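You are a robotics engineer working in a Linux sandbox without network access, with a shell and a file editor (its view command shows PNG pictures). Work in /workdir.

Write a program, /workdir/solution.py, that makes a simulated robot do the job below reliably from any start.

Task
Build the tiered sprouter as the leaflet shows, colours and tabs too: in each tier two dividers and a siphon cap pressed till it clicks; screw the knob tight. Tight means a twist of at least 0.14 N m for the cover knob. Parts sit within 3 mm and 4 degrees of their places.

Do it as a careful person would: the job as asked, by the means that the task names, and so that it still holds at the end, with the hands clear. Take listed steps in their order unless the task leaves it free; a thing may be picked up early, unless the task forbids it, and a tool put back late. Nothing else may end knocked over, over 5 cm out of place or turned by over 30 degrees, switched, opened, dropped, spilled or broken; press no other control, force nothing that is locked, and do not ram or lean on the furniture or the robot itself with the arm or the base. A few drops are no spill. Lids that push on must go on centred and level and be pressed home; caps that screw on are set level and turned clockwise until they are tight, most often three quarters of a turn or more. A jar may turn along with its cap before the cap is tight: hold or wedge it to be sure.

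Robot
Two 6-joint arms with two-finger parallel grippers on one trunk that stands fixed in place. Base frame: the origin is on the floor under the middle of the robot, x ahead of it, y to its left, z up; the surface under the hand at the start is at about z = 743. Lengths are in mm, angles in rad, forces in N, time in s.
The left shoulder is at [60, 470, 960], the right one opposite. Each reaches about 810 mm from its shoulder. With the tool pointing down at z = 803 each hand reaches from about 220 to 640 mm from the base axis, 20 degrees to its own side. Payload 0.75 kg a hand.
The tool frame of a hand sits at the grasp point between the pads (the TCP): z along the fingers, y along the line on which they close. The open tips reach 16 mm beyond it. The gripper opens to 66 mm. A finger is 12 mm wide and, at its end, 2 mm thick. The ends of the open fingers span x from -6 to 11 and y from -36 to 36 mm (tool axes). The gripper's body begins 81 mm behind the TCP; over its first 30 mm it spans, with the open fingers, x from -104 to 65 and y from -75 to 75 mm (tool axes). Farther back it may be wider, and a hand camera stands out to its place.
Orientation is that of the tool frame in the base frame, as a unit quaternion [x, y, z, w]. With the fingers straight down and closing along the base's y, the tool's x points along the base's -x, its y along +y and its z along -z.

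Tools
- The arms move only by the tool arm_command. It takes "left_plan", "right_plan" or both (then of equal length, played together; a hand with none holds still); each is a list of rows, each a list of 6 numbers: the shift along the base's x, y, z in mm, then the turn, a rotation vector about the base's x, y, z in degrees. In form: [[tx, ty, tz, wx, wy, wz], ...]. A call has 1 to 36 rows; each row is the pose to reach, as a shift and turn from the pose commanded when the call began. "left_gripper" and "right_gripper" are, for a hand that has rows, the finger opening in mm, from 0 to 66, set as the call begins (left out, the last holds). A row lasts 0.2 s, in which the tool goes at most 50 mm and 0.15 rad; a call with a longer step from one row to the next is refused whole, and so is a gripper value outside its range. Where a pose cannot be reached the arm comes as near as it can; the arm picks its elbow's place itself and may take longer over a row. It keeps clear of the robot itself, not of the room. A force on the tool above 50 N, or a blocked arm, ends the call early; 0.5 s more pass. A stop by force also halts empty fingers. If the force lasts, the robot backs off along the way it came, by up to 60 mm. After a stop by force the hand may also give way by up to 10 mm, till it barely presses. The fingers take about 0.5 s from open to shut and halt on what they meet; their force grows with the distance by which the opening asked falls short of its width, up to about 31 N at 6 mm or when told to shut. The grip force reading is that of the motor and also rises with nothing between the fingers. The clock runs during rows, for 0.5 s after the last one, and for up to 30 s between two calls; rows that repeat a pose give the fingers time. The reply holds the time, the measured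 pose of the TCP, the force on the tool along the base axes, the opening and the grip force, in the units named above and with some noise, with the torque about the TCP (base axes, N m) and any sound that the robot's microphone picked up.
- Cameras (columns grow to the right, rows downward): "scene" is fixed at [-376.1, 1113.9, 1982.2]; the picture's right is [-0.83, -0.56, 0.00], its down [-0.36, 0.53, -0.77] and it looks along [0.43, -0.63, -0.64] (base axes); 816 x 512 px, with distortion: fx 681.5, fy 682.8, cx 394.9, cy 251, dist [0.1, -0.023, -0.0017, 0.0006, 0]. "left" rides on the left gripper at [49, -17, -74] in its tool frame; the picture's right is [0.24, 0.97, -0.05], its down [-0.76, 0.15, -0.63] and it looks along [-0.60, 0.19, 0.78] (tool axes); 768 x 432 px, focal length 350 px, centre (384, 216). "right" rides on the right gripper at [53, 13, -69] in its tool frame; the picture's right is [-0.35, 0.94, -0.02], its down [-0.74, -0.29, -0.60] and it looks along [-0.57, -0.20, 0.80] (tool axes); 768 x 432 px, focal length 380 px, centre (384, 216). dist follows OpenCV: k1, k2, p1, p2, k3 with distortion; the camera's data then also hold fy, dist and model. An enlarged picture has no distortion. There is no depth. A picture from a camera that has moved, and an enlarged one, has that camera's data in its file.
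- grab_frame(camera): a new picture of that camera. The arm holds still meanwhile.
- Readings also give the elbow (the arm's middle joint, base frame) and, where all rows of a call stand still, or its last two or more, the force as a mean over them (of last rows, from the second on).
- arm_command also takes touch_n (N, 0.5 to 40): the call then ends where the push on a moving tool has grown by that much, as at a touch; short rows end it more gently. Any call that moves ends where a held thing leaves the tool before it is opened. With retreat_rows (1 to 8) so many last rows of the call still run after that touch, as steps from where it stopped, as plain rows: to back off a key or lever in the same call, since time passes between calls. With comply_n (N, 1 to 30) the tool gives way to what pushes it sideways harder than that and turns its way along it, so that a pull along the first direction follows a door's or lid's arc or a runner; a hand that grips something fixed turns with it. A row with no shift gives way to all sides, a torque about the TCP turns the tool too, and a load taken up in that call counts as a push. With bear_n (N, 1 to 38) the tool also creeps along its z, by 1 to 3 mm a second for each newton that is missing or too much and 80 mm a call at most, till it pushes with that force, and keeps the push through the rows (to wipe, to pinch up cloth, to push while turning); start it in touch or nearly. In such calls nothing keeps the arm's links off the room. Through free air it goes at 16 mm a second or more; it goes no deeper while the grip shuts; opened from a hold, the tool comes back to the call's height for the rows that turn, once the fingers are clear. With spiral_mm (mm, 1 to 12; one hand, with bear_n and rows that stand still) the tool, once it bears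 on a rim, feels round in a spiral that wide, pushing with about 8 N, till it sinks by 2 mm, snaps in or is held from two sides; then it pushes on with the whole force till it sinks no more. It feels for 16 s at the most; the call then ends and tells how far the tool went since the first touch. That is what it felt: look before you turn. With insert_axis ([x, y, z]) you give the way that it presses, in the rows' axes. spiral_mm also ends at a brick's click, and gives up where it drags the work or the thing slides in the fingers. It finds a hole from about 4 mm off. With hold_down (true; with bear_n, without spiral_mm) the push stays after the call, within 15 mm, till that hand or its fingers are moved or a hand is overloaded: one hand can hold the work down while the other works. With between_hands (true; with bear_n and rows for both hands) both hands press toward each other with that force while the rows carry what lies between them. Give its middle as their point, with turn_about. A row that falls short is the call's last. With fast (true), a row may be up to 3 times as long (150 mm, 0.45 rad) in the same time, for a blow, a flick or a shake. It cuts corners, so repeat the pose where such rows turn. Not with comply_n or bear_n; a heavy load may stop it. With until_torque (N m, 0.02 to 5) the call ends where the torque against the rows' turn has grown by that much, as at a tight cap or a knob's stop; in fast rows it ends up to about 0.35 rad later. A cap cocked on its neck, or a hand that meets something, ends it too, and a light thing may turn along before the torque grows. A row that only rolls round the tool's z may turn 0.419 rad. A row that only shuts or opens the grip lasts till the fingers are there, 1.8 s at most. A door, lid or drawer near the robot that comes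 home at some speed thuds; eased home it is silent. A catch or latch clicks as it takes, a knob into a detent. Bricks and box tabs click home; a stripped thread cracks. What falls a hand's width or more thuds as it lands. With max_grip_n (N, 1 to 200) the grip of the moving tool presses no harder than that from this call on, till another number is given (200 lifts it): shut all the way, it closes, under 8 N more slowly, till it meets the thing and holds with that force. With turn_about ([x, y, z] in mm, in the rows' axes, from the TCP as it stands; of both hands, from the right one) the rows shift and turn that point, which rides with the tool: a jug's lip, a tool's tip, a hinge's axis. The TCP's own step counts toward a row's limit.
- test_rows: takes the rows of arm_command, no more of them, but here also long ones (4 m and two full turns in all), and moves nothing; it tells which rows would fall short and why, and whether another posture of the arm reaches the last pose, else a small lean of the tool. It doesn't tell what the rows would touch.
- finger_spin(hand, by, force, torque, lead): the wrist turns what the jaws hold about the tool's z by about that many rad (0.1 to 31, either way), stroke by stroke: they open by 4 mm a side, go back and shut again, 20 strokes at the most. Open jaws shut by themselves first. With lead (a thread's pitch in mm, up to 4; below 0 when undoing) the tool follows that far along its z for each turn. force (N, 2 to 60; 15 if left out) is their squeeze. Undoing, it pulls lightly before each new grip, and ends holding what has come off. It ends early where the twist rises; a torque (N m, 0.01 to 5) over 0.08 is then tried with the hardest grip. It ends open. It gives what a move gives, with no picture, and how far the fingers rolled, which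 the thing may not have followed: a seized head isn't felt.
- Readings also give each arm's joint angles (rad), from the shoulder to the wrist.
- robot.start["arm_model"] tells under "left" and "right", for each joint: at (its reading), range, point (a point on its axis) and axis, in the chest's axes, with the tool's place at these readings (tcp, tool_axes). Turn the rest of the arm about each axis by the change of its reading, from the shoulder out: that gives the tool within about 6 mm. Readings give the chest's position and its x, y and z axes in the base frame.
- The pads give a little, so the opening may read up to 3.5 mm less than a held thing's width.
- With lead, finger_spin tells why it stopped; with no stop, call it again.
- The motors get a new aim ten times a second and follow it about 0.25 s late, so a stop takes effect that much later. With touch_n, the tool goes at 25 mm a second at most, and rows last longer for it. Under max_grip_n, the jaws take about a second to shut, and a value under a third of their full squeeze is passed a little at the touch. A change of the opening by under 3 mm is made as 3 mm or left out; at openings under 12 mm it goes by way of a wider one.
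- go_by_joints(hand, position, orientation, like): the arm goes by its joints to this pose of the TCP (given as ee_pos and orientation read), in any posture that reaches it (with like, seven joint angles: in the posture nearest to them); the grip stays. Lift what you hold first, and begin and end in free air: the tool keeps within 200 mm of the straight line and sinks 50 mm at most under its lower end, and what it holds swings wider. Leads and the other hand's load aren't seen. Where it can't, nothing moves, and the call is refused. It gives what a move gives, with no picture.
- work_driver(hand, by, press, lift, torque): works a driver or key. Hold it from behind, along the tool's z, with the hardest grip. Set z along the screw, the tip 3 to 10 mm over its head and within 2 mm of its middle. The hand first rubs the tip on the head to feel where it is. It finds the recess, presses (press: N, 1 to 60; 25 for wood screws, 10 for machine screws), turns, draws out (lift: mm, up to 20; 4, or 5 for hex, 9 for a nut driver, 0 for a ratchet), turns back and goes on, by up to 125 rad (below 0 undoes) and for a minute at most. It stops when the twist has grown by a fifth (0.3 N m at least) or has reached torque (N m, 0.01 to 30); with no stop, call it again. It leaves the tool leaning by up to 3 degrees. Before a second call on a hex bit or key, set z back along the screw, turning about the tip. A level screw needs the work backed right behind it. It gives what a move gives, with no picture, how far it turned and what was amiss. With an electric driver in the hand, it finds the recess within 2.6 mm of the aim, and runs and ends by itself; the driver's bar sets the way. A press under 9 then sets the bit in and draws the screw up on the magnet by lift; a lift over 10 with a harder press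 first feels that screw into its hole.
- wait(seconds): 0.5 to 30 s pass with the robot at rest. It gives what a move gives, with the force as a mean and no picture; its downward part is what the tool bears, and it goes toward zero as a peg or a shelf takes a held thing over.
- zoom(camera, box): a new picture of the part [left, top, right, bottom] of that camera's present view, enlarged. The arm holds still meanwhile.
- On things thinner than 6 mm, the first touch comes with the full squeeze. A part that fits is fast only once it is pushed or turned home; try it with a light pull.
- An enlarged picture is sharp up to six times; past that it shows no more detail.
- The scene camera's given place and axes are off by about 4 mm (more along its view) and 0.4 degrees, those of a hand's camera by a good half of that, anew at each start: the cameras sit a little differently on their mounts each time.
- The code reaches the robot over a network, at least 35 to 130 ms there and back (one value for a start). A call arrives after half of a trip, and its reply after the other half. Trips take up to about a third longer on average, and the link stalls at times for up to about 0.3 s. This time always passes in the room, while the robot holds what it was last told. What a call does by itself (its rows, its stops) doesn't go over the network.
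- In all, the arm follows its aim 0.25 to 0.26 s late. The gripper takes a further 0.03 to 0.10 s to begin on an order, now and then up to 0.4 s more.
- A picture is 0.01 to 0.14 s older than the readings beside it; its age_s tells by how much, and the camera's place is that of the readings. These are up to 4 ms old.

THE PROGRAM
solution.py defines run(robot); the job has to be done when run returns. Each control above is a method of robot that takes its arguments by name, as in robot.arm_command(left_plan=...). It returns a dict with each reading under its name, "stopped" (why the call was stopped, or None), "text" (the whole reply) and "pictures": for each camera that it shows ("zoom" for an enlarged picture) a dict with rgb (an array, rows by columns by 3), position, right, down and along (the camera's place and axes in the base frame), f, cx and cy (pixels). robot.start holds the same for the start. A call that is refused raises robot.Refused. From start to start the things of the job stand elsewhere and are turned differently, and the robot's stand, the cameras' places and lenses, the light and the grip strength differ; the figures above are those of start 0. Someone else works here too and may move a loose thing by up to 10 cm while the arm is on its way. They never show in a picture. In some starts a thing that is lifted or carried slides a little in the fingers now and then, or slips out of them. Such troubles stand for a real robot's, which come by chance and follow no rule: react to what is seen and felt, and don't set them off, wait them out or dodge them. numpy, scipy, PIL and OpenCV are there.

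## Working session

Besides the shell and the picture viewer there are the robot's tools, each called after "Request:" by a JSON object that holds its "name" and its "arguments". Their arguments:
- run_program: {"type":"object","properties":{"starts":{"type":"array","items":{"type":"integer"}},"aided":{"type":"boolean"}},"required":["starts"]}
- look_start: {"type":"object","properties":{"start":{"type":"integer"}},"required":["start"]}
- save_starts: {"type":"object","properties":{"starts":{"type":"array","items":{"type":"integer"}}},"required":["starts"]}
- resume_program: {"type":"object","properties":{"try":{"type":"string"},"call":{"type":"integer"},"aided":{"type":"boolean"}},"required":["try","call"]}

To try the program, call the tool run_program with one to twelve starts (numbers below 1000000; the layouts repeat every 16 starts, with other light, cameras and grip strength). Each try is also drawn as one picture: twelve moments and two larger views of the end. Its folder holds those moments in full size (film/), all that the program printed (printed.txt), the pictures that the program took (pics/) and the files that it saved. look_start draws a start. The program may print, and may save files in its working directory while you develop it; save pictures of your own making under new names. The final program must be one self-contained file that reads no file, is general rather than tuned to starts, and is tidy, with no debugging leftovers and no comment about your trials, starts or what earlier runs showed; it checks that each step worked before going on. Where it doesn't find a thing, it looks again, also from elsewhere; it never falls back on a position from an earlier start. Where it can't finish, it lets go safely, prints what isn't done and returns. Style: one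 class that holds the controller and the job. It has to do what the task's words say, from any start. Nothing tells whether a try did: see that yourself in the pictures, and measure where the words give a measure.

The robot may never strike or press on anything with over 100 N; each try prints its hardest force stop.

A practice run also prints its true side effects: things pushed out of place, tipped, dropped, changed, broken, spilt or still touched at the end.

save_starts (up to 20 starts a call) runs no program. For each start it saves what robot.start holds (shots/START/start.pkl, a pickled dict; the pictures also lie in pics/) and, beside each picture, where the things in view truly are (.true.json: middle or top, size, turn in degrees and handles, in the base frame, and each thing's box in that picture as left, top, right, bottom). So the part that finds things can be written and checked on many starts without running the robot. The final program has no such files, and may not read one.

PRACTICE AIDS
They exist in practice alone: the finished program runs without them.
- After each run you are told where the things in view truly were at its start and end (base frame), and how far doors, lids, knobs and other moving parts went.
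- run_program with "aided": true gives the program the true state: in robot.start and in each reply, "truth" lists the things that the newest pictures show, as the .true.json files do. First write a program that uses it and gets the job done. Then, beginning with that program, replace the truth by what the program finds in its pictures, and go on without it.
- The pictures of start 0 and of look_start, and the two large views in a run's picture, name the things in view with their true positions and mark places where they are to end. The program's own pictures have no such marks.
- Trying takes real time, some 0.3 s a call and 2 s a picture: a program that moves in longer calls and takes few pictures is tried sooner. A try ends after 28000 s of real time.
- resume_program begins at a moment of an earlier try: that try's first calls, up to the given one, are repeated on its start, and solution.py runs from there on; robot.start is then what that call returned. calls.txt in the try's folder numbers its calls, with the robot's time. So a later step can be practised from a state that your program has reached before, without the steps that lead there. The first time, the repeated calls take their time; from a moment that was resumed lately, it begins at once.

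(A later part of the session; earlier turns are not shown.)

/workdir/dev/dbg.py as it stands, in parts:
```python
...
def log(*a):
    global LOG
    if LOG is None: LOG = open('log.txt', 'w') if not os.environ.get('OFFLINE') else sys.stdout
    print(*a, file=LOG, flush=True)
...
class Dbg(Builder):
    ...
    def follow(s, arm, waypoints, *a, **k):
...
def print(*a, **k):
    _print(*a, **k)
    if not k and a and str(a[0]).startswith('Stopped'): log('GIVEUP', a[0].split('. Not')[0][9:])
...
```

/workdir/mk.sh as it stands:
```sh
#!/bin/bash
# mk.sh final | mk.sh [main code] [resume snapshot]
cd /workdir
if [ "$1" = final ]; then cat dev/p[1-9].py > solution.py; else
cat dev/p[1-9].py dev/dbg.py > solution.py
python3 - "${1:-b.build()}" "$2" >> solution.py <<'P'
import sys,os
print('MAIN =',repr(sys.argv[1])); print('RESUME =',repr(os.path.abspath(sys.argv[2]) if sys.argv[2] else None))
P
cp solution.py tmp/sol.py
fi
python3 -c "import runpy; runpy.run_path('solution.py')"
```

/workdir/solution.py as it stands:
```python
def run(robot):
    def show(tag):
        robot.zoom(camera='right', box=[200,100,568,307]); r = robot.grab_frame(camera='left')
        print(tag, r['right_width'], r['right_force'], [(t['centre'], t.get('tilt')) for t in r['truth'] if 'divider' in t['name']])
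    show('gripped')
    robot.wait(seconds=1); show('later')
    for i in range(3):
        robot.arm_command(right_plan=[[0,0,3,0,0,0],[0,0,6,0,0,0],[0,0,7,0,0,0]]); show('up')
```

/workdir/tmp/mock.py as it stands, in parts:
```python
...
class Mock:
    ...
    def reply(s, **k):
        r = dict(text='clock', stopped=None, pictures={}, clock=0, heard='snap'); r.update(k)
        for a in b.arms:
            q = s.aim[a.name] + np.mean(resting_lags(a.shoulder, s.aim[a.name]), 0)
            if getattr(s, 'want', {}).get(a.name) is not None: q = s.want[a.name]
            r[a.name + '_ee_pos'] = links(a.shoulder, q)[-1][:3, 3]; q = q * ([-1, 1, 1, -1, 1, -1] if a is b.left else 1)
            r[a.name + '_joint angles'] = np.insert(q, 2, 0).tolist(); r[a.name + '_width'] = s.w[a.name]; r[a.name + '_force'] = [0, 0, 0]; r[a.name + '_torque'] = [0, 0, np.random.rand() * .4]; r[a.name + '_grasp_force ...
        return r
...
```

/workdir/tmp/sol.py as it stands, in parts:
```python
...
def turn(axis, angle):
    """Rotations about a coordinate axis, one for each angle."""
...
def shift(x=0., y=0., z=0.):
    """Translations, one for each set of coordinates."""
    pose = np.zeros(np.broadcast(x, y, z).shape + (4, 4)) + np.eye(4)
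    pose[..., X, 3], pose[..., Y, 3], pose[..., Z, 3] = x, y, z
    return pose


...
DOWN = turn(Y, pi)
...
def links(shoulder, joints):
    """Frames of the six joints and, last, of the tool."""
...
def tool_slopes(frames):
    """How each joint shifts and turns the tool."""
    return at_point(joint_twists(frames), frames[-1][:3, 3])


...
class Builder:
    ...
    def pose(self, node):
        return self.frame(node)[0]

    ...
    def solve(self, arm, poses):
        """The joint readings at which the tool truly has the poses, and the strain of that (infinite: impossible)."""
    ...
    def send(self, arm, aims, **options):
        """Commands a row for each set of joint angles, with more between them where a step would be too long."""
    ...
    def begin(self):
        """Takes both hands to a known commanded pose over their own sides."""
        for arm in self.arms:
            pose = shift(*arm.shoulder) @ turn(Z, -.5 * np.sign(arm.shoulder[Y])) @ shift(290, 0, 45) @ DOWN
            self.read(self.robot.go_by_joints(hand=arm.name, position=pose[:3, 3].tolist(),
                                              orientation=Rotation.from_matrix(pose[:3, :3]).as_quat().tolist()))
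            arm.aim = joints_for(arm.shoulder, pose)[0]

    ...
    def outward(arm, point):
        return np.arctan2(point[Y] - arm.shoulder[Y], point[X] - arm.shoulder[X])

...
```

```bash
cd /workdir && cat dev/p2.py
```

```text
MAP_LOW, MAP_HIGH, MAP_CELL = np.array([160., -600.]), np.array([800., 620.]), 4.
CELLS = np.dstack(np.meshgrid(*map(np.arange, MAP_LOW, MAP_HIGH, [MAP_CELL] * 2), indexing='ij'))
TABLE, BOARD = 1, 2
FORECOURT = block((0, 430), (-700, 700), (0,))[:, :2]
MIDDLE_PLACES = [(400, 220), (400, -240), (420, 10), (540, 220), (540, -220), (310, 250), (310, -270), (330, -10),
                 (580, -10)]
LEFT_PLACES = [(340, 390), (560, 370), (230, 430), (680, 300), (470, 520), (300, 170), (450, 330)]
RIGHT_PLACES = [(430, -410), (560, -390), (320, -450), (450, -540), (450, -300)]
WANDER = np.array([1.2, 1.2, 1.2, .005, .005, .005])
FEELERS = np.array([(0, 0), (0, 0), (0, 1), (0, -1), (1, 0), (-1, 0), (0, 0), (1.2, 1.2), (-1.2, -1.2), (1.2, -1.2),
                    (-1.2, 1.2)])
ROLL, TIGHT = 2.65, .14
SKID = np.array([1, 1, 0, 0, 0, .01])
GRASP = np.array([1.5, .3, 2, .025, .04, .01])
SLIDE = np.array([.4, .03, .4, .002, .015, .002])


class GiveUp(Exception):
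    """The job cannot go on."""


class Builder:
    """Finds the parts, plans the moves and builds the sprouter."""

    def __init__(self, robot):
        self.robot = robot
        self.state, self.covariance = np.zeros(0), np.zeros((0, 0))
        self.unknowns([.05])
        self.table = self.node(None, shift(z=743), (0, 0, 9, 0, 0, 0))
        self.board = self.node(self.table, shift(z=8.2), (0, 0, .5, 0, 0, 0))
        self.left, self.right = self.arms = [self.new_arm(name) for name in SHOULDERS]
        self.base = self.part('base', BASE, 'white')
        self.tiers = [self.part(f'{colour} tier', TIER, colour) for colour in ('green', 'yellow', 'orange')]
        self.cover = self.part('cover', COVER, 'white')
        self.dividers = [self.part(f'divider {n}', DIVIDER, 'white') for n in range(1, 7)]
        self.caps = [self.part(f'siphon cap {n}', CAP, 'red') for n in range(1, 4)]
        self.knob = self.part('knob', KNOB, 'greenish')
        self.large = [*self.tiers, self.cover, self.base]
        self.parts = [*self.large, *self.dividers, *self.caps, self.knob]
        self.ground_votes = np.zeros((3, *CELLS.shape[:2]))
        self.area = block((420, 430), (-200, 200), (0,))[:, :2]
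        self.reply, self.doubt, self.album, self.sounds = robot.start, 1., [], ''
        self.read(robot.start)

    # ------------------------------------------------------------ what is known

    def unknowns(self, deviations):
        """Adds entries to the filter's state and returns their indices."""
        at = np.arange(len(deviations)) + len(self.state)
        self.state = np.pad(self.state, (0, len(at)))
        self.covariance = np.pad(self.covariance, (0, len(at)))
        self.covariance[at, at] = np.square(deviations)
        return at

    def node(self, parent, home, deviations=(0,) * 6, name=None, **traits):
        """A frame that rides on its parent: at its home, but for six entries of the state."""
        at = self.unknowns(deviations)
        return Record(name=name or f'frame {at[0]}', parent=parent, home=home, at=at, **traits)

    def part(self, name, model, tone):
        return self.node(self.table, np.eye(4), name=name, model=model, tone=tone, sized=True, known=False,
                         checked=False, disturbed=False, doubted=False, fitted=False)

    def new_arm(self, name):
        start, picture = self.robot.start, self.robot.start['pictures'][name]
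        tool = rigid(Rotation.from_quat(start[f'{name}_orientation']).as_matrix(), start[f'{name}_ee_pos'])
        mount = inv(tool) @ rigid(np.transpose([picture[k] for k in ('right', 'down', 'along')]), picture['position'])
        ray = unit(TIP - mount[:3, 3])
        side = unit(np.cross((0, 1, 0), ray))
        arm = self.node(None, np.eye(4), WANDER, name, shoulder=SHOULDERS[name], joints=None, aim=None, held=None,
                        bound_for=[],
                        bias=np.zeros((2, 6)), opening=OPEN, width=OPEN, force=np.zeros(3), f=picture['f'],
                        gains=colour_gains([picture['rgb']]),
                        gaze=rigid(np.transpose([side, np.cross(ray, side), ray]), mount[:3, 3]))
        arm.errors = self.unknowns([.015, .015, .02, .05, .05, .05] + [0, .01, .01, .005, .005, 0] + [8, 8, 8])
        arm.camera = self.node(arm, mount, (1.8, 1.8, 2.2, .003, .003, .003))
        arm.fingers = {side: self.node(arm, np.eye(4), (.3, .2, .3, 0, 0, 0), model=model, tone='black', sized=False)
                       for side, model in FINGERS.items()}
        arm.body = self.node(arm, np.eye(4), model=gripper_body(mount), sized=False)
        return arm

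    def size(self, thing=None):
        """The parts' size against the nominal one."""
        return 1 + self.state[0] if thing is None or thing.sized else 1.

    def sized(self, poses):
        poses = np.array(poses)
        poses[..., :3, 3] *= self.size()
        return poses

    def frame(self, node):
        """A node's pose in the room, and the twist that each entry of the state gives it."""
        outer, motion = np.eye(4), np.zeros((6, len(self.state)))
        if node.parent:
            outer, motion = self.frame(node.parent)
        elif node in self.arms:
            offsets, sag, stand = np.split(self.state[node.errors], [6, 12])
            frames = links(node.shoulder + stand, node.joints + offsets + sag * node.load)
            outer, columns = frames[-1], joint_twists(frames)
            motion[:, node.errors] = np.c_[columns, columns * node.load, np.eye(6, 3)]
        pose = outer @ nudged(node.home, self.state[node.at])
        motion[:3, node.at[:3]] = outer[:3, :3]
        motion[:, node.at[3:]] = twists(outer[:3, :3].T, pose[:3, 3])
        return pose, motion

    def pose(self, node):
        return self.frame(node)[0]

    def placing(self, thing, pose=None):
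        """Takes the model's points into the room."""
        return (self.pose(thing) if pose is None else pose) @ np.diag([self.size(thing)] * 3 + [1])

    def middle(self, thing, pose=None):
        return apply(self.placing(thing, pose), (0, 0, thing.model.height / 2))

    def level(self, surface):
        return self.pose(surface)[Z, 3]

    def put(self, thing, parent, pose, deviations, pivot=None):
        """From now on the thing rides on the parent, about at this pose."""
        thing.parent, thing.home, thing.known = parent, inv(self.pose(parent)) @ pose, True
        self.state[thing.at] = self.covariance[thing.at] = self.covariance[:, thing.at] = 0
        self.loosen(thing, deviations, pivot)

    def loosen(self, thing, deviations, pivot=None):
        """The thing may have shifted, and turned about the pivot or its middle, by so much (in its parent's axes)."""
        pivot = self.middle(thing) if pivot is None else pivot
        lever = (self.pose(thing)[:3, 3] - pivot) @ self.pose(thing.parent)[:3, :3]
        spread = np.eye(6)
        spread[:3, 3:] = np.cross(np.eye(3), lever).T
        spread *= deviations
        self.covariance[np.ix_(thing.at, thing.at)] += spread @ spread.T

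    def anchor(self, thing, camera):
        """The thing's place on the ground was taken from the camera's, so it shares the errors of that."""
        (pose, own), (eye, motion) = self.frame(thing), self.frame(camera)
        slopes = at_point(own - motion, self.middle(thing))
        ray = pose[:3, 3] - eye[:3, 3]
        slopes = np.vstack([slopes[:2] - np.outer(ray[:2] / ray[Z], slopes[Z]), slopes[5]])
        at, mixing = thing.at[[X, Y, 5]], np.eye(len(self.state))
        mixing[at] = 2 * mixing[at] - np.linalg.solve(slopes[:, at], slopes)
        self.covariance = mixing @ self.covariance @ mixing.T

    def remember(self, thing):
        return self.state.copy(), self.covariance.copy(), thing.parent, thing.home, getattr(thing, 'known', True)

    def recall(self, thing, memory):
        state, covariance, thing.parent, thing.home, thing.known = memory
        self.state, self.covariance = state.copy(), covariance.copy()

    def known(self, things=None):
        return [thing for thing in (self.parts if things is None else things) if thing.known]

    # ------------------------------------------------------------ seeing

    def look(self, arm, things=(), margin=15.):
        """A picture of the arm's camera, enlarged round the things."""
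        view = Record(arm=arm, reply=self.reply, pose=self.pose(arm.camera), f=arm.f, centre=np.array([384., 216.]),
                      size=(768, 432))
        box = None
        if things:
            pixels, local = project(view, np.vstack([apply(self.placing(t), t.model.corners) for t in things]))
            pad = margin * view.f / np.maximum(local[:, 2:], 30)
            low, high = np.clip([(pixels - pad).min(0), (pixels + pad).max(0)], 0, view.size)
            half = view.centre * max(.2, *((high - low) / view.size))
            middle = np.clip((low + high) / 2, half, view.size - half)
            if half[0] < 350:
                box = np.rint([*(middle - half), *(middle + half)]).astype(int).tolist()
        reply = self.robot.zoom(camera=arm.name, box=box) if box else self.robot.grab_frame(camera=arm.name)
        picture = reply['pictures']['zoom' if box else arm.name]
        view.rgb = cv2.GaussianBlur(np.asarray(picture['rgb'], 'f4'), (0, 0), .7) * arm.gains
        view.f, view.size = picture['f'], view.rgb.shape[1::-1]
        view.centre = np.array([picture['cx'], picture['cy']]) - .5
        return view

    def occluders(self, view):
        fingers = [finger for arm in self.arms for finger in arm.fingers.values()]
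        return [*self.known(), *fingers, self.other(view.arm).body]

    def in_sight(self, view, points, but=None):
        """Which points of the room lie in the picture with nothing known in front of them."""
        view.pose = self.pose(view.arm.camera)
        eye = view.pose[:3, 3]
        pixels, local = project(view, points)
        seen = in_picture(view, pixels) & (local[:, Z] > 10)
        rays = unit(points - eye)
        for other in self.occluders(view):
            placing = self.placing(other)
            passing = norm(np.cross(rays[seen], placing[:3, 3] - eye), axis=1)
            if other is not but and (passing < 1.5 * other.model.radius).any():
                seen[seen] = ~hidden_by(other.model, apply(inv(placing), points[seen]), apply(inv(placing), eye))
        return seen

    def sight(self, view, thing):
        """The points of the thing's edges that the view should show."""
        placing, edges = self.placing(thing), thing.model.edges
        eye = apply(inv(placing), self.pose(view.arm.camera)[:3, 3])
        points, directions, numbers = edge_points(thing.model, eye, view.f, 6)
        seen = self.in_sight(view, apply(placing, points), None if thing.sized else thing)
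        sure, convex = np.array([(edge.sure, edge.convex) for edge in edges])[numbers].T
        tones = np.array([edge.tone or thing.tone for edge in edges])[numbers]
        loose = thing.parent in (self.table, self.board)
        if thing.model is DIVIDER and not loose:
            sure = convex
        if thing.model is KNOB and not loose:
            tones[:] = 'dark'
        if thing.model is TIER and loose:
            facing = abs((np.cross(directions, (0, 0, 1)) * unit(eye - points)).sum(1))
            sure &= (facing > .45) | (points[:, Z] > TIER.height - 2)
        backed = hidden_by(thing.model, points, 2 * points - eye)
        useless = np.where(backed, convex, np.isin(tones, ('light', 'crease')))
        sure, seen = sure & ~useless, seen & ~useless
        pixels, onward = (project(view, apply(placing, p[seen]))[0] for p in (points, points + .1 * directions))
        return Record(view=view, thing=thing, points=points[seen], pixels=pixels, numbers=numbers[seen],
                      normals=unit(onward - pixels)[:, ::-1] * (-1, 1), sure=sure[seen], share=seen[sure].mean(),
                      tones=tones[seen])

    def slopes(self, sight):
        """How far the sight's points now lie along their normals, how that changes with the state, and px per mm."""
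        view, size = sight.view, self.size(sight.thing)
        (pose, own), (view.pose, camera) = self.frame(sight.thing), self.frame(view.arm.camera)
        places = apply(pose, sight.points * size)
        pixels, local = project(view, places)
        scale = view.f / np.maximum(local[:, Z], 1)
        pull = np.c_[sight.normals, -(sight.normals * (pixels - view.centre)).sum(1) / view.f]
        pull = pull * scale[:, None] @ view.pose[:3, :3].T
        slopes = np.c_[pull, np.cross(places, pull)] @ (own - camera)
        slopes[:, 0] = sight.thing.sized * (pull * (places - pose[:3, 3])).sum(1) / size
        return ((pixels - sight.pixels) * sight.normals).sum(1), slopes, scale

    def match(self, sight, most):
        """Notes the likeliest edges near each point of a sight, as far out as it may be wrong."""
        slopes = self.slopes(sight)[1][::4]
        doubt = np.sqrt(((slopes @ self.covariance) * slopes).sum(1).max())
        sight.reach = int(min(most, 3 * doubt + 7)) // 2 * 2
        evidence, places = edge_evidence(sight.view.rgb, sight.pixels, sight.normals, sight.tones, sight.reach)
        evidence[~sight.sure] *= most < 10
        sight.slide = sight.normals @ best_slide(evidence, sight.normals, sight.reach) if most > 20 else 0
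        best = np.argsort(-evidence, 1)[:, :5]
        sight.evidence, sight.places = np.take_along_axis(evidence, best, 1), np.take_along_axis(places, best, 1)

    def fit(self, thing, views, guess=0):
        """Updates the filter so that the thing's model lies on the views' edges, and tells how well it does."""
        prior, self.state = self.state, self.state + guess
        for most in (48, 16, 8, 4):
            sights = [sight for sight in (self.sight(view, thing) for view in views) if sight.sure.sum() > 7]
            if not sights:
                return Record(quality=0., score=0., share=0., surprise=0., sights=[])
            for sight in sights:
                self.match(sight, most)
            for step, narrowing in enumerate((3, 4, 5, 6.5)):
                normal, pull = 0, 0
                for sight in sights:
                    moved, slopes, scale = self.slopes(sight)
                    blur = np.hypot(max(sight.reach / narrowing, .9), .12 * scale)
                    misses = sight.places - moved[:, None]
                    offsets = misses - np.reshape(sight.slide, (-1, 1)) * (step == 0)
                    odds = sight.evidence * np.exp(-.5 * (offsets / blur[:, None]) ** 2)
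                    total = odds.sum(1)
                    sight.weights = 1.12 * total / (total + .12)
                    variance = self.doubt ** 2 + blur ** 2 / 2 + (.25 * scale) ** 2
                    trust = sight.weights * min(1, 70 / len(total)) / variance
                    normal = normal + slopes.T @ (slopes * trust[:, None])
                    pull = pull + slopes.T @ (trust * (odds * misses).sum(1) / (total + 1e-9))
                used = np.flatnonzero(np.diag(normal))
                square = np.ix_(used, used)
                gain = inv(np.eye(len(used)) + normal[square] @ self.covariance[square])
                force = gain @ (pull + normal @ (self.state - prior))[used]
                self.state = prior + self.covariance[:, used] @ force
        surprise = force @ self.covariance[square] @ force
        shrunk = self.covariance - self.covariance[:, used] @ gain @ normal[square] @ self.covariance[used]
        self.covariance = (shrunk + shrunk.T) / 2
        counts = np.array([min(sight.sure.sum(), 60) for sight in sights]) + 1e-9
        supports = [support(sight.weights[sight.sure], sight.normals[sight.sure]) for sight in sights]
        return Record(quality=np.average(supports, weights=counts), surprise=surprise, sights=sights,
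                      score=np.mean(np.concatenate([sight.weights for sight in sights])),
                      share=max(sight.share for sight in sights))

    def track(self, thing, views, slack=None, least=.6, guess=0):
        """Looks for the thing close to where it is thought to be. Nothing is learnt unless it is found."""
        memory = self.remember(thing)
        if slack is not None:
            self.loosen(thing, slack, apply(self.pose(thing.parent), TIP) if thing.parent in self.arms else None)
        result = self.fit(thing, views, guess)
        found = max(result.quality, result.score - .2) > least and result.surprise < 30
        if not found:
            self.recall(thing, memory)
        return found

    def track_held(self, thing, views, slack=1.):
        """Tracks a thing in the fingers, also if it has slid down or swung between them."""
        if self.track(thing, views, slack * SLIDE, .6):
            return True
        arm, memory, results = thing.parent, self.remember(thing), []
        tips = self.pose(arm) @ shift(*TIP)
        down = unit(-tips[Z, :3] * (1, 0, 1))
        slides = product(shift(*np.outer(down, (0, 6, 12, 18))), turn(Y, (0, -.2, .2)))
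        for pose in tips @ slides @ inv(tips) @ self.pose(thing):
            self.put(thing, arm, pose, GRASP * 1.5, tips[:3, 3])
            result = self.fit(thing, views)
            results.append(((result.quality + result.score) / 2 - result.surprise / 200, self.remember(thing)))
            self.recall(thing, memory)
        quality, memory = max(results, key=lambda result: result[0])
        if quality > .5:
            self.recall(thing, memory)
        return quality > .5

    def relocate(self, thing, view, radius=70.):
        """Tracks a thing that the view may show farther from its place than a fit reaches."""
        stance = shift(z=(self.level(thing) - self.level(self.resting(thing)[0])) / self.size())
        for found in self.spot(view, thing, stance, self.middle(thing), radius)[:1]:
            (pose, own), camera = self.frame(thing), self.frame(view.arm.camera)[1]
            miss = min((change_between(pose, found @ twin) for twin in BOTH_WAYS), key=lambda miss: abs(miss[5]))
            slopes = at_point(own - camera, pose[:3, 3])
            spread = slopes @ self.covariance @ slopes.T + np.diag(np.square((3, 3, 6, .2, .2, .05)))
            return self.track(thing, [view], least=.72, guess=self.covariance @ slopes.T @ np.linalg.solve(spread, miss))
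        return None

    def resting(self, thing):
        """The surface on which a loose thing is expected, and by how much its height and its lean may differ."""
        if thing.model.twins is None:
            return self.board, 6., .25 if thing.model is KNOB else .05
        if thing is self.base:
            return self.table, .5, .002
        return (self.board, 7., .06) if thing.disturbed else (self.board, .5, .002)

    def try_poses(self, thing, view, poses, slack=4., least=.7, share=.45):
        """Fits a loose thing from each of the poses and keeps the best fit, if it is good. Returns the good fits."""
        memory, results = self.remember(thing), []
        surface, rise, tipped = self.resting(thing)
        for pose in poses:
            self.put(thing, surface, pose, (slack, slack, rise, tipped, tipped, min(slack / thing.model.radius, .25)))
            self.anchor(thing, view.arm.camera)
            result = self.fit(thing, [view])
            result.memory, result.pose = self.remember(thing), self.pose(thing)
            self.recall(thing, memory)
            if min(result.quality, result.score + .2) > least and result.surprise < 30 and result.share > share:
                results.append(result)
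        results.sort(key=lambda result: -result.score)
        if results:
            self.recall(thing, results[0].memory)
        return results

    def uncovered(self, view, but=None):
        """Mask of the pixels that show neither a finger nor a known thing."""
        view.pose = self.pose(view.arm.camera)
        mask = np.ones(view.size[::-1], 'u1')
        for thing in self.occluders(view):
            if thing is not but:
                placing = self.placing(thing)
                for solid in thing.model.solids:
                    pixels, local = project(view, apply(placing, solid))
                    if local[:, Z].min() > 0 or thing.parent is view.arm:
                        fill_hull(mask, pixels, 0)
        return cv2.erode(mask, np.ones((5, 5)))

    def likeness(self, view, thing, free):
        """For each pixel: from 1 where it looks like the thing to -1 where it doesn't. White counts by contrast."""
        sure, level = tone_measures(view.rgb, thing.tone)
        width = int(14 * view.f / (view.pose[Z, 3] - self.level(self.board))) | 1
        if thing.model is DIVIDER:
            sure = sure * ramp(cv2.morphologyEx(level, cv2.MORPH_TOPHAT, np.ones((width, width))), .08, .3)
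        elif thing.tone == 'white':
            nearby, count = (cv2.blur(image.astype('f4'), (3 * width // 2,) * 2) for image in (level * free, free))
            sure = sure * ramp(level - nearby / (count + 1e-6), -.04, .04)
        return (2 * sure - 1) * free

    def spot(self, view, thing, stance, near=None, radius=150.):
        """Poses, best first, in which the thing would explain a patch of the view, resting in this stance."""
        model, cell, ground = thing.model, thing.model.cell, self.level(self.resting(thing)[0])
        likeness = self.likeness(view, thing, self.uncovered(view, thing))
        eye = view.pose[:3, 3]
        near, radius = (eye[:2], 1.5 * (eye[Z] - ground)) if near is None else (near[:2], radius)
        low, high = np.maximum(near - radius, MAP_LOW), np.minimum(near + radius, MAP_HIGH)
        if (high - low).min() < 20:
            return []
        yaws = model.yaws[:1] if model.twins is None and abs(stance[Z, Z]) > .9 else model.yaws
        turned = turn(Z, yaws) @ self.sized(stance)
        solids = [apply(self.placing(thing, turned), solid) for solid in model.ridges or model.solids]
        z = ground + max(solid[..., Z].max() for solid in solids)
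        half, tile = int((1.15 * model.radius + 1.3 * min(model.height, 30)) / cell), int(100 / cell)
        flat = from_above(view, cv2.blur(likeness, (2, 2)), low - half * cell, high + half * cell, cell, z)
        scores, which = np.zeros((2, len(flat) - 2 * half, flat.shape[1] - 2 * half))
        for i, j in np.mgrid[:len(scores):tile, :scores.shape[1]:tile].reshape(2, -1).T:
            patch = flat[i:i + tile + 2 * half, j:j + tile + 2 * half]
            place = np.array([*(low + cell * (np.array([i, j]) + np.array(patch.shape) / 2 - half)), ground])
            for k in range(len(yaws)):
                inside = np.zeros((2 * half + 1,) * 2, 'f4')
                for solid in solids:
                    rays = solid[k] + place - eye
                    shadow = (eye + rays * ((z - eye[Z]) / rays[:, 2:]) - place)[:, :2]
                    fill_hull(inside, shadow[:, ::-1] / cell + half, 1)
                if (patch > 0).sum() < .3 * inside.sum():
                    break
                rim = cv2.dilate(inside, np.ones((7, 7))) - inside
                score = cv2.matchTemplate(patch, .6 * inside / inside.sum() - .4 * rim / rim.sum(), cv2.TM_CCORR)
                here = np.s_[i:i + tile, j:j + tile]
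                which[here][score > scores[here]] = k
                scores[here] = np.maximum(score, scores[here])
        poses = []
        while scores.max() > .33 and len(poses) < 9:
            peak = np.unravel_index(scores.argmax(), scores.shape)
            k = int(which[peak])
            poses.append(shift(*(low + cell * np.array(peak)), ground) @ turned[k])
            footprint = np.vstack([solid[k] for solid in solids])[:, None] * 1.5 + circle(4, 0, count=6)
            fill_hull(scores, (footprint.reshape(-1, 3)[:, :2] / cell + peak)[:, ::-1], 0)
        return poses

    def discover(self, view, things, near=None, radius=150.):
        """Looks all over the view for those of the things that aren't known."""
        for kind in {(thing.model.name, thing.tone): thing for thing in things if not thing.known}.values():
            missing = [t for t in things if t.model is kind.model and t.tone == kind.tone and not t.known]
            poses = [pose for stance in kind.model.stances for pose in self.spot(view, kind, stance, near, radius)]
            failures = 0
            while missing and poses and failures < 3:
                close = [norm(self.middle(kind, pose) - self.middle(kind, poses[0])) < 12 for pose in poses]
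                rivals = [pose for pose, is_close in zip(poses, close) if is_close]
                poses = [pose for pose, is_close in zip(poses, close) if not is_close]
                if self.try_poses(missing[0], view, rivals, share=.6 if kind.tone == 'white' else .5):
                    missing.pop(0)
                else:
                    failures += 1

    def map_ground(self, view):
        """Notes where the view shows bare table, bare board or something else."""
        free = self.uncovered(view)
        z = self.level(self.table) + 4
        rgb = from_above(view, cv2.blur(view.rgb, (3, 3)), MAP_LOW, MAP_HIGH, MAP_CELL, z) + 1
        distance = norm(CELLS - view.pose[:2, 3], axis=2) / (view.pose[Z, 3] - z)
        seen = (from_above(view, free, MAP_LOW, MAP_HIGH, MAP_CELL, z) > .99) & (distance < 1.4)
        warmth = np.log(rgb[..., 0] / rgb[..., 2])
        inner = seen & (CELLS[..., X] > 340) & (self.beyond(CELLS) < 60)
        if inner.sum() < 500:
            return
        grey = np.median(rgb[inner & (warmth < np.percentile(warmth[inner], 5) + .12)], 0)
        warmth -= np.log(grey[0] / grey[2])
        light = rgb.sum(2) / grey.sum()
        kind = np.where((abs(warmth) < .16) & (light > .55) & (light < 1.5), TABLE,
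                        np.where((warmth > .2) & (warmth < .9) & (light > .8), BOARD, 0))
        for k, votes in enumerate(self.ground_votes):
            votes += (seen & (kind == k)) / (1 + distance ** 2)
```

```bash
cd /workdir && sed -n 1,290p dev/p1.py
```

```text
"""Builds the tiered sprouter.

Wire models of the parts are fitted to the hand cameras' pictures. One Kalman filter holds the parts' poses, their
common size and the errors of both arms and cameras. One hand sets each part in while the other one watches from the
side. Lengths are in mm, angles in rad; poses are 4 x 4 matrices, and a part's origin is the middle of its underside.
"""
from types import SimpleNamespace as Record

import cv2
import numpy as np
from numpy import pi, radians
from numpy.linalg import inv, norm
from scipy.spatial import ConvexHull
from scipy.spatial.transform import Rotation

X, Y, Z = 0, 1, 2


# ---------------------------------------------------------------- geometry

def turn(axis, angle):
    """Rotations about a coordinate axis, one for each angle."""
    pose = np.zeros(np.shape(angle) + (4, 4))
    i, j = (axis + 1) % 3, (axis + 2) % 3
    pose[..., axis, axis] = pose[..., 3, 3] = 1
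    pose[..., i, i] = pose[..., j, j] = np.cos(angle)
    pose[..., j, i] = np.sin(angle)
    pose[..., i, j] = -pose[..., j, i]
    return pose


def shift(x=0., y=0., z=0.):
    """Translations, one for each set of coordinates."""
    pose = np.zeros(np.broadcast(x, y, z).shape + (4, 4)) + np.eye(4)
    pose[..., X, 3], pose[..., Y, 3], pose[..., Z, 3] = x, y, z
    return pose


def rigid(axes, position):
    u, _, vt = np.linalg.svd(axes)
    pose = shift(*position)
    pose[:3, :3] = u @ vt
    return pose


def product(*factors):
    """All products of one pose from each factor."""
    poses = np.eye(4)[None]
    for factor in factors:
        poses = (poses[:, None] @ np.reshape(factor, (-1, 4, 4))).reshape(-1, 4, 4)
    return poses


def nudged(pose, change):
    """The pose shifted by change[:3] and turned about its own origin by change[3:]."""
    moved = pose.copy()
    moved[:3, 3] += change[:3]
    moved[:3, :3] = cv2.Rodrigues(np.array(change[3:], float))[0] @ pose[:3, :3]
    return moved


def change_between(start, end):
    return np.r_[end[:3, 3] - start[:3, 3], Rotation.from_matrix(end[:3, :3] @ start[:3, :3].T).as_rotvec()]


def apply(pose, points):
    points = np.asarray(points, float)
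    offset = pose[..., None, :3, 3] if points.ndim > 1 else pose[..., :3, 3]
    return points @ np.swapaxes(pose[..., :3, :3], -1, -2) + offset


def unit(vectors):
    return vectors / np.maximum(norm(vectors, axis=-1, keepdims=True), 1e-9)


def ramp(value, zero, one):
    return np.clip((value - zero) / (one - zero), 0, 1)


def around(count):
    return np.arange(count) * 2 * pi / count


def lean(pose):
    """Angle between a pose's z axis and the upward direction."""
    return np.arccos(np.clip(pose[..., Z, Z], -1, 1))


def twists(axes, points):
    """Columns (velocity at the room's origin, spin) of unit turns about the given axes through the given points."""
    return np.vstack([np.cross(points, axes).T, axes.T])


def at_point(columns, point):
    """The same twists as columns (velocity at the point, spin)."""
    return np.vstack([columns[:3] + np.cross(columns[3:].T, point).T, columns[3:]])


# ---------------------------------------------------------------- arms

SHOULDERS = {'left': np.array([60., 470., 960.]), 'right': np.array([60., -470., 960.])}
UPPER_ARM, FOREARM, HAND = np.hypot(300, 59.55), 300., 199.7
CROOK = np.arctan2(59.55, 300)
STRETCH = 598.
JOINT_AXES = (Z, Y, Y, X, Y, X)
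LOWEST_JOINTS = np.array([-2., -1.6, .2, -1.7, .3, -2.95])
HIGHEST_JOINTS = np.array([2., 1.19, 3.05, 1.7, 2.13, 2.95])
STIFFNESS = 1e3 * np.array([43, 265, 227, 78, 37, 10])
OPEN = 66.
TIP = np.array([3.4, 0., 16.])
DOWN = turn(Y, pi)
BULK = np.array([[0, y, -94, 22] for y in (-60, -30, 0, 30, 60)] + [[0, 0, -135, 36], [0, 0, -190, 42], [-78, 0, -130, 36]])


def links(shoulder, joints):
    """Frames of the six joints and, last, of the tool."""
    q = np.moveaxis(joints, -1, 0)
    frames = [shift(*shoulder) @ turn(Z, q[0])]
    for step in (turn(Y, q[1] + CROOK), shift(z=UPPER_ARM) @ turn(Y, q[2] - CROOK - pi / 2),
                 shift(FOREARM) @ turn(X, q[3]), turn(Y, q[4]), turn(X, q[5]), turn(Y, pi / 2) @ shift(z=HAND)):
        frames.append(frames[-1] @ step)
    return frames


def joint_twists(frames):
    return twists(np.array([frame[:3, axis] for frame, axis in zip(frames, JOINT_AXES)]),
                  np.array([frame[:3, 3] for frame in frames[:6]]))


def tool_slopes(frames):
    """How each joint shifts and turns the tool."""
    return at_point(joint_twists(frames), frames[-1][:3, 3])


def levers(frames):
    """How far the hand's weight hangs out from each joint, as a share of the most."""
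    hand = apply(frames[-1], (0, 0, -140))
    arms = [frame[..., X, axis] * (frame[..., Y, 3] - hand[..., Y]) - frame[..., Y, axis] * (frame[..., X, 3] - hand[..., X])
            for frame, axis in zip(frames, JOINT_AXES)]
    return np.stack(arms, -1) / (600, 600, 300, 60, 60, 60)


def resting_lags(shoulder, joints):
    """Where each joint comes to rest against its command, having moved up and having moved down."""
    load = levers(links(shoulder, joints))
    return (1e-3 * ((-2.5, -8, -1.5, -2.5, -3.5, -3) + load * (0, 15, 0, 0, 0, 0)),
            1e-3 * ((2.5, 4, 8, 2.5, 4.5, 3) + load * (0, 48, 8, 0, 0, 0)))


def joints_for(shoulder, pose):
    """Joint angles for tool poses (as near as the arm's length allows), and the stretch that the poses ask for."""
    wrist = pose[..., :3, 3] - HAND * pose[..., :3, Z] - shoulder
    stretch = norm(wrist, axis=-1)
    span = np.clip(stretch, 20, STRETCH + 4)
    waist = np.arctan2(wrist[..., Y], wrist[..., X])
    slope = np.arctan2(norm(wrist[..., :2], axis=-1), wrist[..., Z])
    slope -= np.arccos((UPPER_ARM ** 2 + span ** 2 - FOREARM ** 2) / (2 * UPPER_ARM * span))
    bend = np.arccos((span ** 2 - UPPER_ARM ** 2 - FOREARM ** 2) / (2 * UPPER_ARM * FOREARM))
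    rest = turn(Y, pi / 2 - slope - bend) @ turn(Z, -waist) @ pose @ turn(Y, -pi / 2)
    return np.stack([waist, slope - CROOK, bend + CROOK, np.arctan2(rest[..., 1, 0], -rest[..., 2, 0]),
                     np.arccos(np.clip(rest[..., 0, 0], -1, 1)), np.arctan2(rest[..., 0, 1], rest[..., 0, 2])],
                    -1), stretch


def finger_section(depth, side):
    """Corners of a finger's cross-section at some depth from its tip, with the pad at y = 0."""
    wide = min(depth, 56)
    return [[x, side * y, TIP[Z] - depth] for x in (-1.6 - .4 * wide, 8.5 + .28 * wide)
            for y in (.08 * depth, 2.1 + .44 * wide)]


def hand_spheres(opening, camera):
    """Middles (in the tool frame) and radii of spheres that cover the fingers, the gripper's body and its cameras."""
    spheres = [*BULK, [*apply(camera, (0, 0, -9)), 15]]
    for side in (-1, 1):
        for depth in (0, 4, 8, 13, 19, 26, 34, 44, 56, 70):
            corners = np.array(finger_section(depth, side)) + (0, side * opening / 2, 0)
            spheres += [[*point, 0] for point in (*corners, (corners[1] + corners[3]) / 2)]
    return np.array(spheres)


# ---------------------------------------------------------------- the parts, at their nominal size

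def rounded(half_x, half_y, radius, z, x=0.):
    """Outline of a rectangle with round corners, anticlockwise from above."""
    return np.array([[x + sx * (half_x - radius) + radius * np.cos(a), sy * (half_y - radius) + radius * np.sin(a), z]
                     for k, (sx, sy) in enumerate([(1, 1), (-1, 1), (-1, -1), (1, -1)])
                     for a in np.linspace(0, pi / 2, 5) + k * pi / 2])


def circle(radius, z, x=0., count=40):
    return np.c_[x + radius * np.cos(around(count)), radius * np.sin(around(count)), np.full(count, z)]


def lathe(*profile, x=0., count=40):
    return np.vstack([circle(radius, z, x, count) for radius, z in profile])


def slab(half_x, half_y, radius, low, high, bevel, x=0.):
    """Corner points of a block with round corners and bevelled edges."""
    steps = [(bevel * (1 - np.cos(a)), bevel * (1 - np.sin(a))) for a in radians([0, 30, 60, 90])]
    return np.vstack([rounded(half_x - inset, half_y - inset, max(radius - inset, .01), z, x)
                      for inset, rise in steps for z in (low + rise, high - rise)])


def block(xs, ys, zs):
    return np.array([[x, y, z] for x in xs for y in ys for z in zs], float)


def tray(half_x, half_y, wall, low, floor, high):
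    """Floor and four walls as blocks."""
    xs, ys = (3.5 - half_x, half_x - 3.5), (3.5 - half_y, half_y - 3.5)
    return ([block((1.8 - half_x, half_x - 1.8), (1.8 - half_y, half_y - 1.8), (low, floor))]
            + [block(xs, (side * half_y, side * (half_y - wall)), (low, high)) for side in (-1, 1)]
            + [block((side * half_x, side * (half_x - wall)), ys, (low, high)) for side in (-1, 1)])


def outline(points, tone=None, sure=True):
    """The silhouette of a convex body. Edges that are not sure may be missing in a good picture."""
    return Record(points=points, closed=True, convex=True, tone=tone, sure=sure)


def border(points, tone=None, sure=True, closed=True):
    """A line on a surface, with the tone (the part's own if left out) on its left-hand side."""
    return Record(points=np.array(points, float), closed=closed, convex=False, tone=tone, sure=sure)


def shape(name, edges, solids, margin=-.5, ridges=None, **traits):
    """A model: edges to look for, and convex solids that hide things (grown by the margin) and stand in the way."""
    faces = [np.unique(ConvexHull(points).equations.round(5), axis=0) for points in solids]
    corners = np.vstack(solids)
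    return Record(name=name, edges=edges, solids=solids, margin=margin, ridges=ridges, planes=np.vstack(faces), corners=corners,
                  starts=np.cumsum([0] + [len(planes) for planes in faces[:-1]]), height=corners[:, Z].max(),
                  radius=norm(corners - (0, 0, corners[:, Z].max() / 2), axis=1).max(), **traits)


def pinches(places, tilts):
    """Poses of the fingertips with their lowest point at the places, closing along their y and tilted about it."""
    tilts = radians(tilts)
    return product(places, shift(z=5 * abs(np.sin(tilts))) @ turn(Y, tilts), DOWN)


def finger(side):
    line = np.array([[15.5, 17.1, -19], [8.2, 2.2, 16.2], [8.7, 0, 16], [-1.5, 0, 16], [-13.8, 3.3, -19]]) * (1, side, 1)
    body = np.vstack([finger_section(depth, side) for depth in (0, 56, 75)])
    return shape(f'finger {side}', [border(line[::side], closed=False)], [body], margin=1.5)


def gripper_body(camera):
    spheres = [sphere for sphere in hand_spheres(0, camera) if sphere[3]]
    return shape('gripper', [], [sphere[:3] + block(*[(-sphere[3], sphere[3])] * 3) for sphere in spheres])


BOTH_WAYS = turn(Z, [0, pi])
UPRIGHT = np.eye(4)
TILTS = (-32, -24, -16, -8, 0, 8, 16, 24, 32)
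STEM_X, SLOT_X = 50.1, 24.
LABEL = block(np.linspace(-23, 23, 9), (-59.6,), np.linspace(11, 29, 5))
TAB = block(np.linspace(80, 90, 4), np.linspace(-16, 16, 8), (35.5,))

BASE = shape(
    'base',
    [border(rounded(77.6, 57.6, 5.6, 41.6)), border(rounded(72.9, 52.9, 3, 41.6)[::-1], sure=False),
     outline(np.vstack([slab(77.3, 57.3, 6, 0, 20, 6), slab(78, 58, 6, 20, 42, 1.5)]), sure=False)],
    tray(78, 58, 5, 4, 5, 42) + [block((-72, 72), (-52, 52), (0, 4))], ridges=tray(78, 58, 5, 42, 42, 42)[1:],
    stances=[UPRIGHT], twins=BOTH_WAYS, cell=2.5, yaws=around(90)[:45], gates=(), across=5.5, gape=26.,
    grips=pinches(product(BOTH_WAYS, [shift(0, 55.3, 19), shift(75.3, 0, 19) @ turn(Z, pi / 2)], BOTH_WAYS), TILTS))
TIER = shape(
    'tier',
    [outline(slab(75, 55, 6, 7.2, 40, 1)), outline(slab(71.3, 51.3, 4, 0, 7.4, 1)),
     outline(slab(9.8, 19.8, 1.5, 31, 35, 1.5, 83), sure=False), border(circle(2, 22, STEM_X)[::-1], sure=False),
     border(rounded(74.8, 54.8, 5.8, 39.6), 'light', False), border(rounded(72.7, 52.7, 3.7, 39.6)[::-1], 'light', False)],
    tray(75, 55, 2.4, 6, 8, 40) + [block((-71, 71), (-51, 51), (0, 8)), block((74, 93), (-20, 20), (31, 35))],
    stances=[UPRIGHT], twins=UPRIGHT[None], cell=3., yaws=around(72), gates=(6,), across=2.4, gape=22.,
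    grips=pinches(product([shift(0, 53.8, 19), shift(0, -53.8, 19), shift(-73.8, 0, 19) @ turn(Z, pi / 2)], BOTH_WAYS),
                  TILTS))
COVER = shape(
    'cover',
    [outline(slab(75, 55, 6, 6, 10, .3)), border(rounded(74.9, 54.9, 6, 10), 'light'),
     border(rounded(75, 55, 6, 6), 'crease', False), outline(slab(71.3, 51.3, 4, 0, 7, .5), sure=False)]
    + [border(rounded(1, 30, .01, 10, x)[::-1], sure=False) for x in (-56, -48, -40, 40, 48, 56)],
    [np.vstack([rounded(75, 55, 6, z) for z in (6, 10)]), block((-70, 70), (-50, 50), (0, 8)),
     lathe((11, 9), (11, 21), count=12), lathe((3.2, 20), (3.2, 31), count=8)],
    ridges=tray(75, 55, 5, 10, 10, 10)[1:],
    stances=[UPRIGHT], twins=BOTH_WAYS, cell=2.5, yaws=around(90)[:45], gates=(6,), across=22., gape=42.,
    grips=pinches(turn(Z, around(16)) @ shift(z=11.5), TILTS[1:-1]))
DIVIDER = shape(
    'divider',
    [border(rounded(2, 51.3, .01, 24)), outline(block((-2, 2), (-51.3, 51.3), (0, 24)), sure=False)],
    [block((-2, 2), (-51.3, 51.3), (0, 24))], ridges=[block((-2, 2), (-51.3, 51.3), (24,))],
```

```bash
cd /workdir && sed -n 290,330p dev/p1.py; python3 tmp/su.py 035; cat tmp/ed.py tmp/smoke.sh tmp/lg.sh; df -h . | tail -1; ls runs | tail -20
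```

```text
    [block((-2, 2), (-51.3, 51.3), (0, 24))], ridges=[block((-2, 2), (-51.3, 51.3), (24,))],
    stances=[UPRIGHT], twins=BOTH_WAYS, cell=1.4, yaws=around(180)[:90], gates=(32, 18), across=4., gape=17.,
    grips=pinches(product(shift(0, (-16, 0, 16), 10), turn(Z, [-pi / 2, pi / 2])), TILTS))
CAP = shape(
    'cap',
    [outline(lathe((8, 0), (8, 17), (5, 20)), 'redder'), border(circle(4.3, 0), 'light'),
     border(circle(5, 20), 'crease'), border(circle(8, 17), 'crease')],
    [lathe((8, 0), (8, 17), (5, 20), count=12)],
    stances=[UPRIGHT, shift(-10, 0, 8) @ turn(Y, pi / 2), shift(z=20) @ DOWN], twins=None, cell=.8, yaws=around(24),
    gates=(12,), across=16., gape=30., grips=pinches(turn(Z, around(16)) @ shift(z=10), TILTS))
KNOB = shape(
    'knob',
    [outline(lathe((15, 4.7), (15, 15.8), (14.6, 17.4), (13.4, 18.6), (11.8, 19)))],
    [lathe((15, 4.7), (15, 17), (13, 19), count=12), lathe((9, 0), (9, 5), count=8)],
    stances=[UPRIGHT, shift(-10, 0, 15) @ turn(Y, pi / 2), shift(z=19) @ DOWN], twins=None, cell=1., yaws=around(24),
    gates=(10,), across=30., gape=48., grips=pinches(turn(Z, around(16)) @ shift(z=6), TILTS) @ shift(TIP[X]))
FINGERS = {side: finger(side) for side in (-1, 1)}


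def depth_in(model, points):
    """How far points in the model's frame lie outside its solids (a lower bound; below zero inside)."""
    heights = points @ model.planes[:, :3].T + model.planes[:, 3]
    return np.maximum.reduceat(heights, model.starts, axis=-1).min(-1)


def hidden_by(model, points, eye):
    """Which points the model's solids hide from the eye (or from an eye each); all in the model's frame."""
    normals, offsets = model.planes[:, :3], model.planes[:, 3] - model.margin
    near, far = points @ normals.T + offsets, eye @ normals.T + offsets
    crossing = near / (near - far + 1e-12)
    enters = np.maximum.reduceat(np.where(near > 0, np.where(far > 0, 2, crossing), 0), model.starts, axis=1)
    leaves = np.minimum.reduceat(np.where((near <= 0) & (far > 0), crossing, 1), model.starts, axis=1)
    return (enters < leaves).any(1)


# ---------------------------------------------------------------- pictures

HUES = {'green': (105, 22, .3), 'yellow': (46, 12, .52), 'orange': (22, 11, .52), 'red': (-3, 15, .5),
        'dark green': (115, 50, .14), 'greenish': (108, 63, .14)}


035/1 48 Bps |77 Tp:. |107 Dp:.:. |150 Dp:...:. |219 Crpsrpsp:... |301 Tp:. |334 Dp:..:. |392 Dp:.:. |432 Crpsrpsp:. |501 Tp:. |532 Dp:.:. |573 Dp:.:. |618 Crpsrpsp:. |684 Vp:... |733 Kp:..ooooooot END 944 1402.4
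035/2 46 Bps |72 Tp:(8) |191 Dp:.:. |230 Dp:...:. |284 Crpsp:. |339 Tp:. |372 Dp:..:. |420 Dp:.:. |454 Crpsrpsp:..PPXp:...P |613 Tp:.. |656 Dp:.:. |690 Dp:.:. |727 Crpsrpsp!:. |792 V!p:. |824 Kr GIVEUP the knob cannot be reached END 828 1189.1
035/3 58 Bps |85 Tp:. |118 Dp:.:. |158 Dp:.:. |198 Crpsp:(11):.. |367 Tp:. |397 Dp:...:. |458 Dp:.:. |500 Crpsp:. |544 Tp:.... |611 Dp:.:.. |667 Dp:.:. |706 Crpsrps!p:.... |800 Vp:. |835 KrpL?rpsL?p:(6)ot GIVEUP the knob does not screw down tight END 995 1396.2
035/5 54 BpL?ps |93 Tp:. |130 Dp:.:. |178 Dp:..:. |230 Crpsp:. |290 Tp:. |319 Dp:.:... |378 Dp:.:.. |427 Crpsp:.PPXpL?rps?rps?p:(11):(11):(11) GIVEUP the siphon cap 2 does not go ins END 1125 1598.5
035/6 54 Bps |84 Tp:. |116 Dp:.:. |167 Dp:.:. |212 Crpsp:. |261 Tp:. |293 Dp:.:. |332 Dp:.:. |372 Crpsp:. |421 Tp:. |451 Dp:.:. |490 Dp:.:. |532 Crpsrpsp:.. |604 V!p:. |639 Krpsp* GIVEUP the cover was not found againsL END 697 1068.3
035/7 48 Bp!!s |77 Tp:. |109 Dp:.:. |153 Dp:.:.. |210 Crpsp:(6) |303 Tp:. |332 Dp:.:. |373 Dp:.:. |407 Crpsrpsp:. |469 Tp:. |497 Dp:.:. |531 Dp:..:. |576 Crpsrps#!#!#!*L?!!!!!r?!!!!!!!!!!r?!!!!!!!!!!r?!!!!!!!!!!!r?!!!!!!!!!!!r?!!!!!!!!!r?!!!!!!!!!!!r?!!!!!!!!!r?!!!!!!!!!!!r?!!!!!!!!!!!!r GIVEUP the cap could not be fitted END 1056 1551.3
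035/8 58 Bp!!!s |87 Tp:. |116 Dp:.:. |152 Dp:.:. |199 Crpsrpsp:.PPXp:(5)PPXp:.PPXp:(10)PPXp:.PPXp:...PPXp:(6)PPXpL?#!rps?!#!rps GIVEUP the cap could not be fitted END 941 1456.6
035/9 42 Bps |71 Tp:. |107 Dp:.:. |149 Dp:.:. |191 Crpsp:.P |256 Tp:. |292 Dp:.:... |350 Dp GIVEUP the yellow tier was not found agains END 385 579.0
035/10 60 Bps |90 Tp:(6) |178 Dp:..:. |226 Dp:.:. |263 Crpsrpsp:.PPXpL?!rps?rps?p:(11)!:(9)!.!!!.!:.!..!.!!.!.!!!!.!!!!!!!.... GIVEUP the siphon cap 2 does not go ins!L END 1108 1565.0
035/11 50 Bps |78 Tp:. |107 Dp:....!:.! |200 Dp:(5):. |273 Crpsp:(5)P |365 Tp:(7) |454 Dp:...:. |511 Dp:.:.. |562 Crpsp:. |608 Tp:.. |646 Dp:.:. |688 Dp:.:. |729 Crpsrpsp:. |796 Vp:. |826 Kp:.oooooooot END 1045 1492.8
035/12 42 BpL?ps |75 Tp:.. |121 Dp:.:... |173 Dp:.:. |213 Crpsp:. |263 Tp:. |295 Dp:.:. |331 Dp:.:. |374 Crpsp:(11):.PP |544 Tp:. |581 Dp:...:. |638 Dp:.:. |677 Crpsrpsp:.P |755 Vp:. |791 Kp:.ooooooot END 1019 1438.5
035/13 56 Bp!s |83 Tp:. |111 Dp:..:. |165 DpL?pL??pL???p:.:. |485 CrpsL?p:.P |556 Tp:..Xp:. |640 D???pL????r????r????r????r????r????r????r????r????r????r????r GIVEUP the divider could not be fitted END 2713 6258.2
def sub(path, old, new, count=1):
    s = open(path).read()
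    assert s.count(old) >= 1, (path, old[:60], 'missing')
    assert count != 1 or s.count(old) == 1, (path, old[:60], s.count(old))
    open(path, 'w').write(s.replace(old, new))
def method(path, name, new):
    import re
    s = open(path).read()
    m = re.search(r'^( *)def %s\(.*?(?=^\1(?:def |@|# ---)|^\S|\Z)' % name, s, re.S | re.M)
    assert m, (path, name)
    body = m.group(0); tail = body[len(body.rstrip('\n')):]
    open(path, 'w').write(s[:m.start()] + (new.strip('\n') + tail if new else '') + s[m.end():])
cd /workdir; python3 tmp/mock.py ${1:-tmp/smoke.pkl} "Dbg.begin=Dbg.survey=lambda s:0; b.build()" 2>&1 | tail -${2:-4}; python3 tmp/su.py 000
#!/bin/bash
# lg.sh run [from-call] [to-call] [level]: level 0 = steps only, 1 = + watch/push, 2 = all
f=$(ls -d /workdir/runs/$1*)/log.txt
awk -v a=${2:-0} -v b=${3:-99999} '{ if (match($0,/#\[?[0-9]+/)) { s=substr($0,RSTART,RLENGTH); gsub(/[^0-9]/,"",s); n=s+0 } if (n>=a && n<=b) print }' $f |
case ${4:-1} in 0) grep -v "^    glide\|: q \|^    watch\|view_from\| grip \|^    plan divider\|let_go\| park\| inspect";; 1) grep -v "^    glide\|: q \|view_from\|^    plan divider\|let_go\| park" | sed 's/inhand.*//';; *) cat;; esac | sed 's/np.float64//; s/cpu=[0-9]* //' | cut -c1-${W:-170}
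/dev/vda        252G   15G   67G  18% /
032_start0
033_start0
034_start1
034_start2
034_start3
034_start4
035_start1
035_start10
035_start11
035_start12
035_start13
035_start2
035_start3
035_start5
035_start6
035_start7
035_start8
035_start9
036_start8
037_start13
```

```bash
cd /workdir && rm -f runs/03[2-5]*/snap/[0-9]*.pkl; cat > tmp/main.txt <<'E'
b.begin()
T = b.robot.truth
P = np.array([[x, y] for x in range(360, 470, 10) for y in range(-60, 160, 10)], float)
room = np.min([norm(P - t['centre'][:2], axis=1) - norm(t['size'][:2]) / 2 * .8 for t in T if 'size' in t and 'centre' in t and max(t['size']) < 500], 0)
p = P[room.argmax()]; log('spot', p, room.max())
arm = b.left; out = open('k.txt', 'w')
for tilt in (0, -24):
    R = turn(Z, b.outward(arm, p)) @ turn(Y, radians(tilt)) @ DOWN
    b.follow(arm, [b.solve(arm, shift(*p, 900) @ R)[0], b.solve(arm, shift(*p, 795) @ R)[0]], opening=0)
    for z in range(790, 720, -4):
        b.follow(arm, [b.solve(arm, shift(*p, z) @ R)[0]], .1, free=False)
        if b.pose(arm)[Z, 3] - z > 4: break
    log('touch', z, b.pose(arm)[:3, 3])
    b.follow(arm, [arm.joints], push=16, free=False)
    aim = arm.aim.copy()
    for j, d in enumerate((.025, .02, .015, .025, .025, .02)):
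        for sgn in (1, -1, 0):
            b.send(arm, [aim + np.eye(6)[j] * d * sgn] * 6)
            J = tool_slopes(links(arm.shoulder, arm.joints)); W = np.r_[arm.force, 1e3 * np.array(b.reply['left_torque'])]
            print(tilt, j, sgn, *(arm.aim - arm.joints), *(-J.T @ W / 1e3), *W, *b.pose(arm)[:3, 3], file=out, flush=True)
    b.follow(arm, [b.solve(arm, shift(*p, 850) @ R)[0]], .3)
E
./mk.sh "$(cat tmp/main.txt)"
```

```text
(no output)
```

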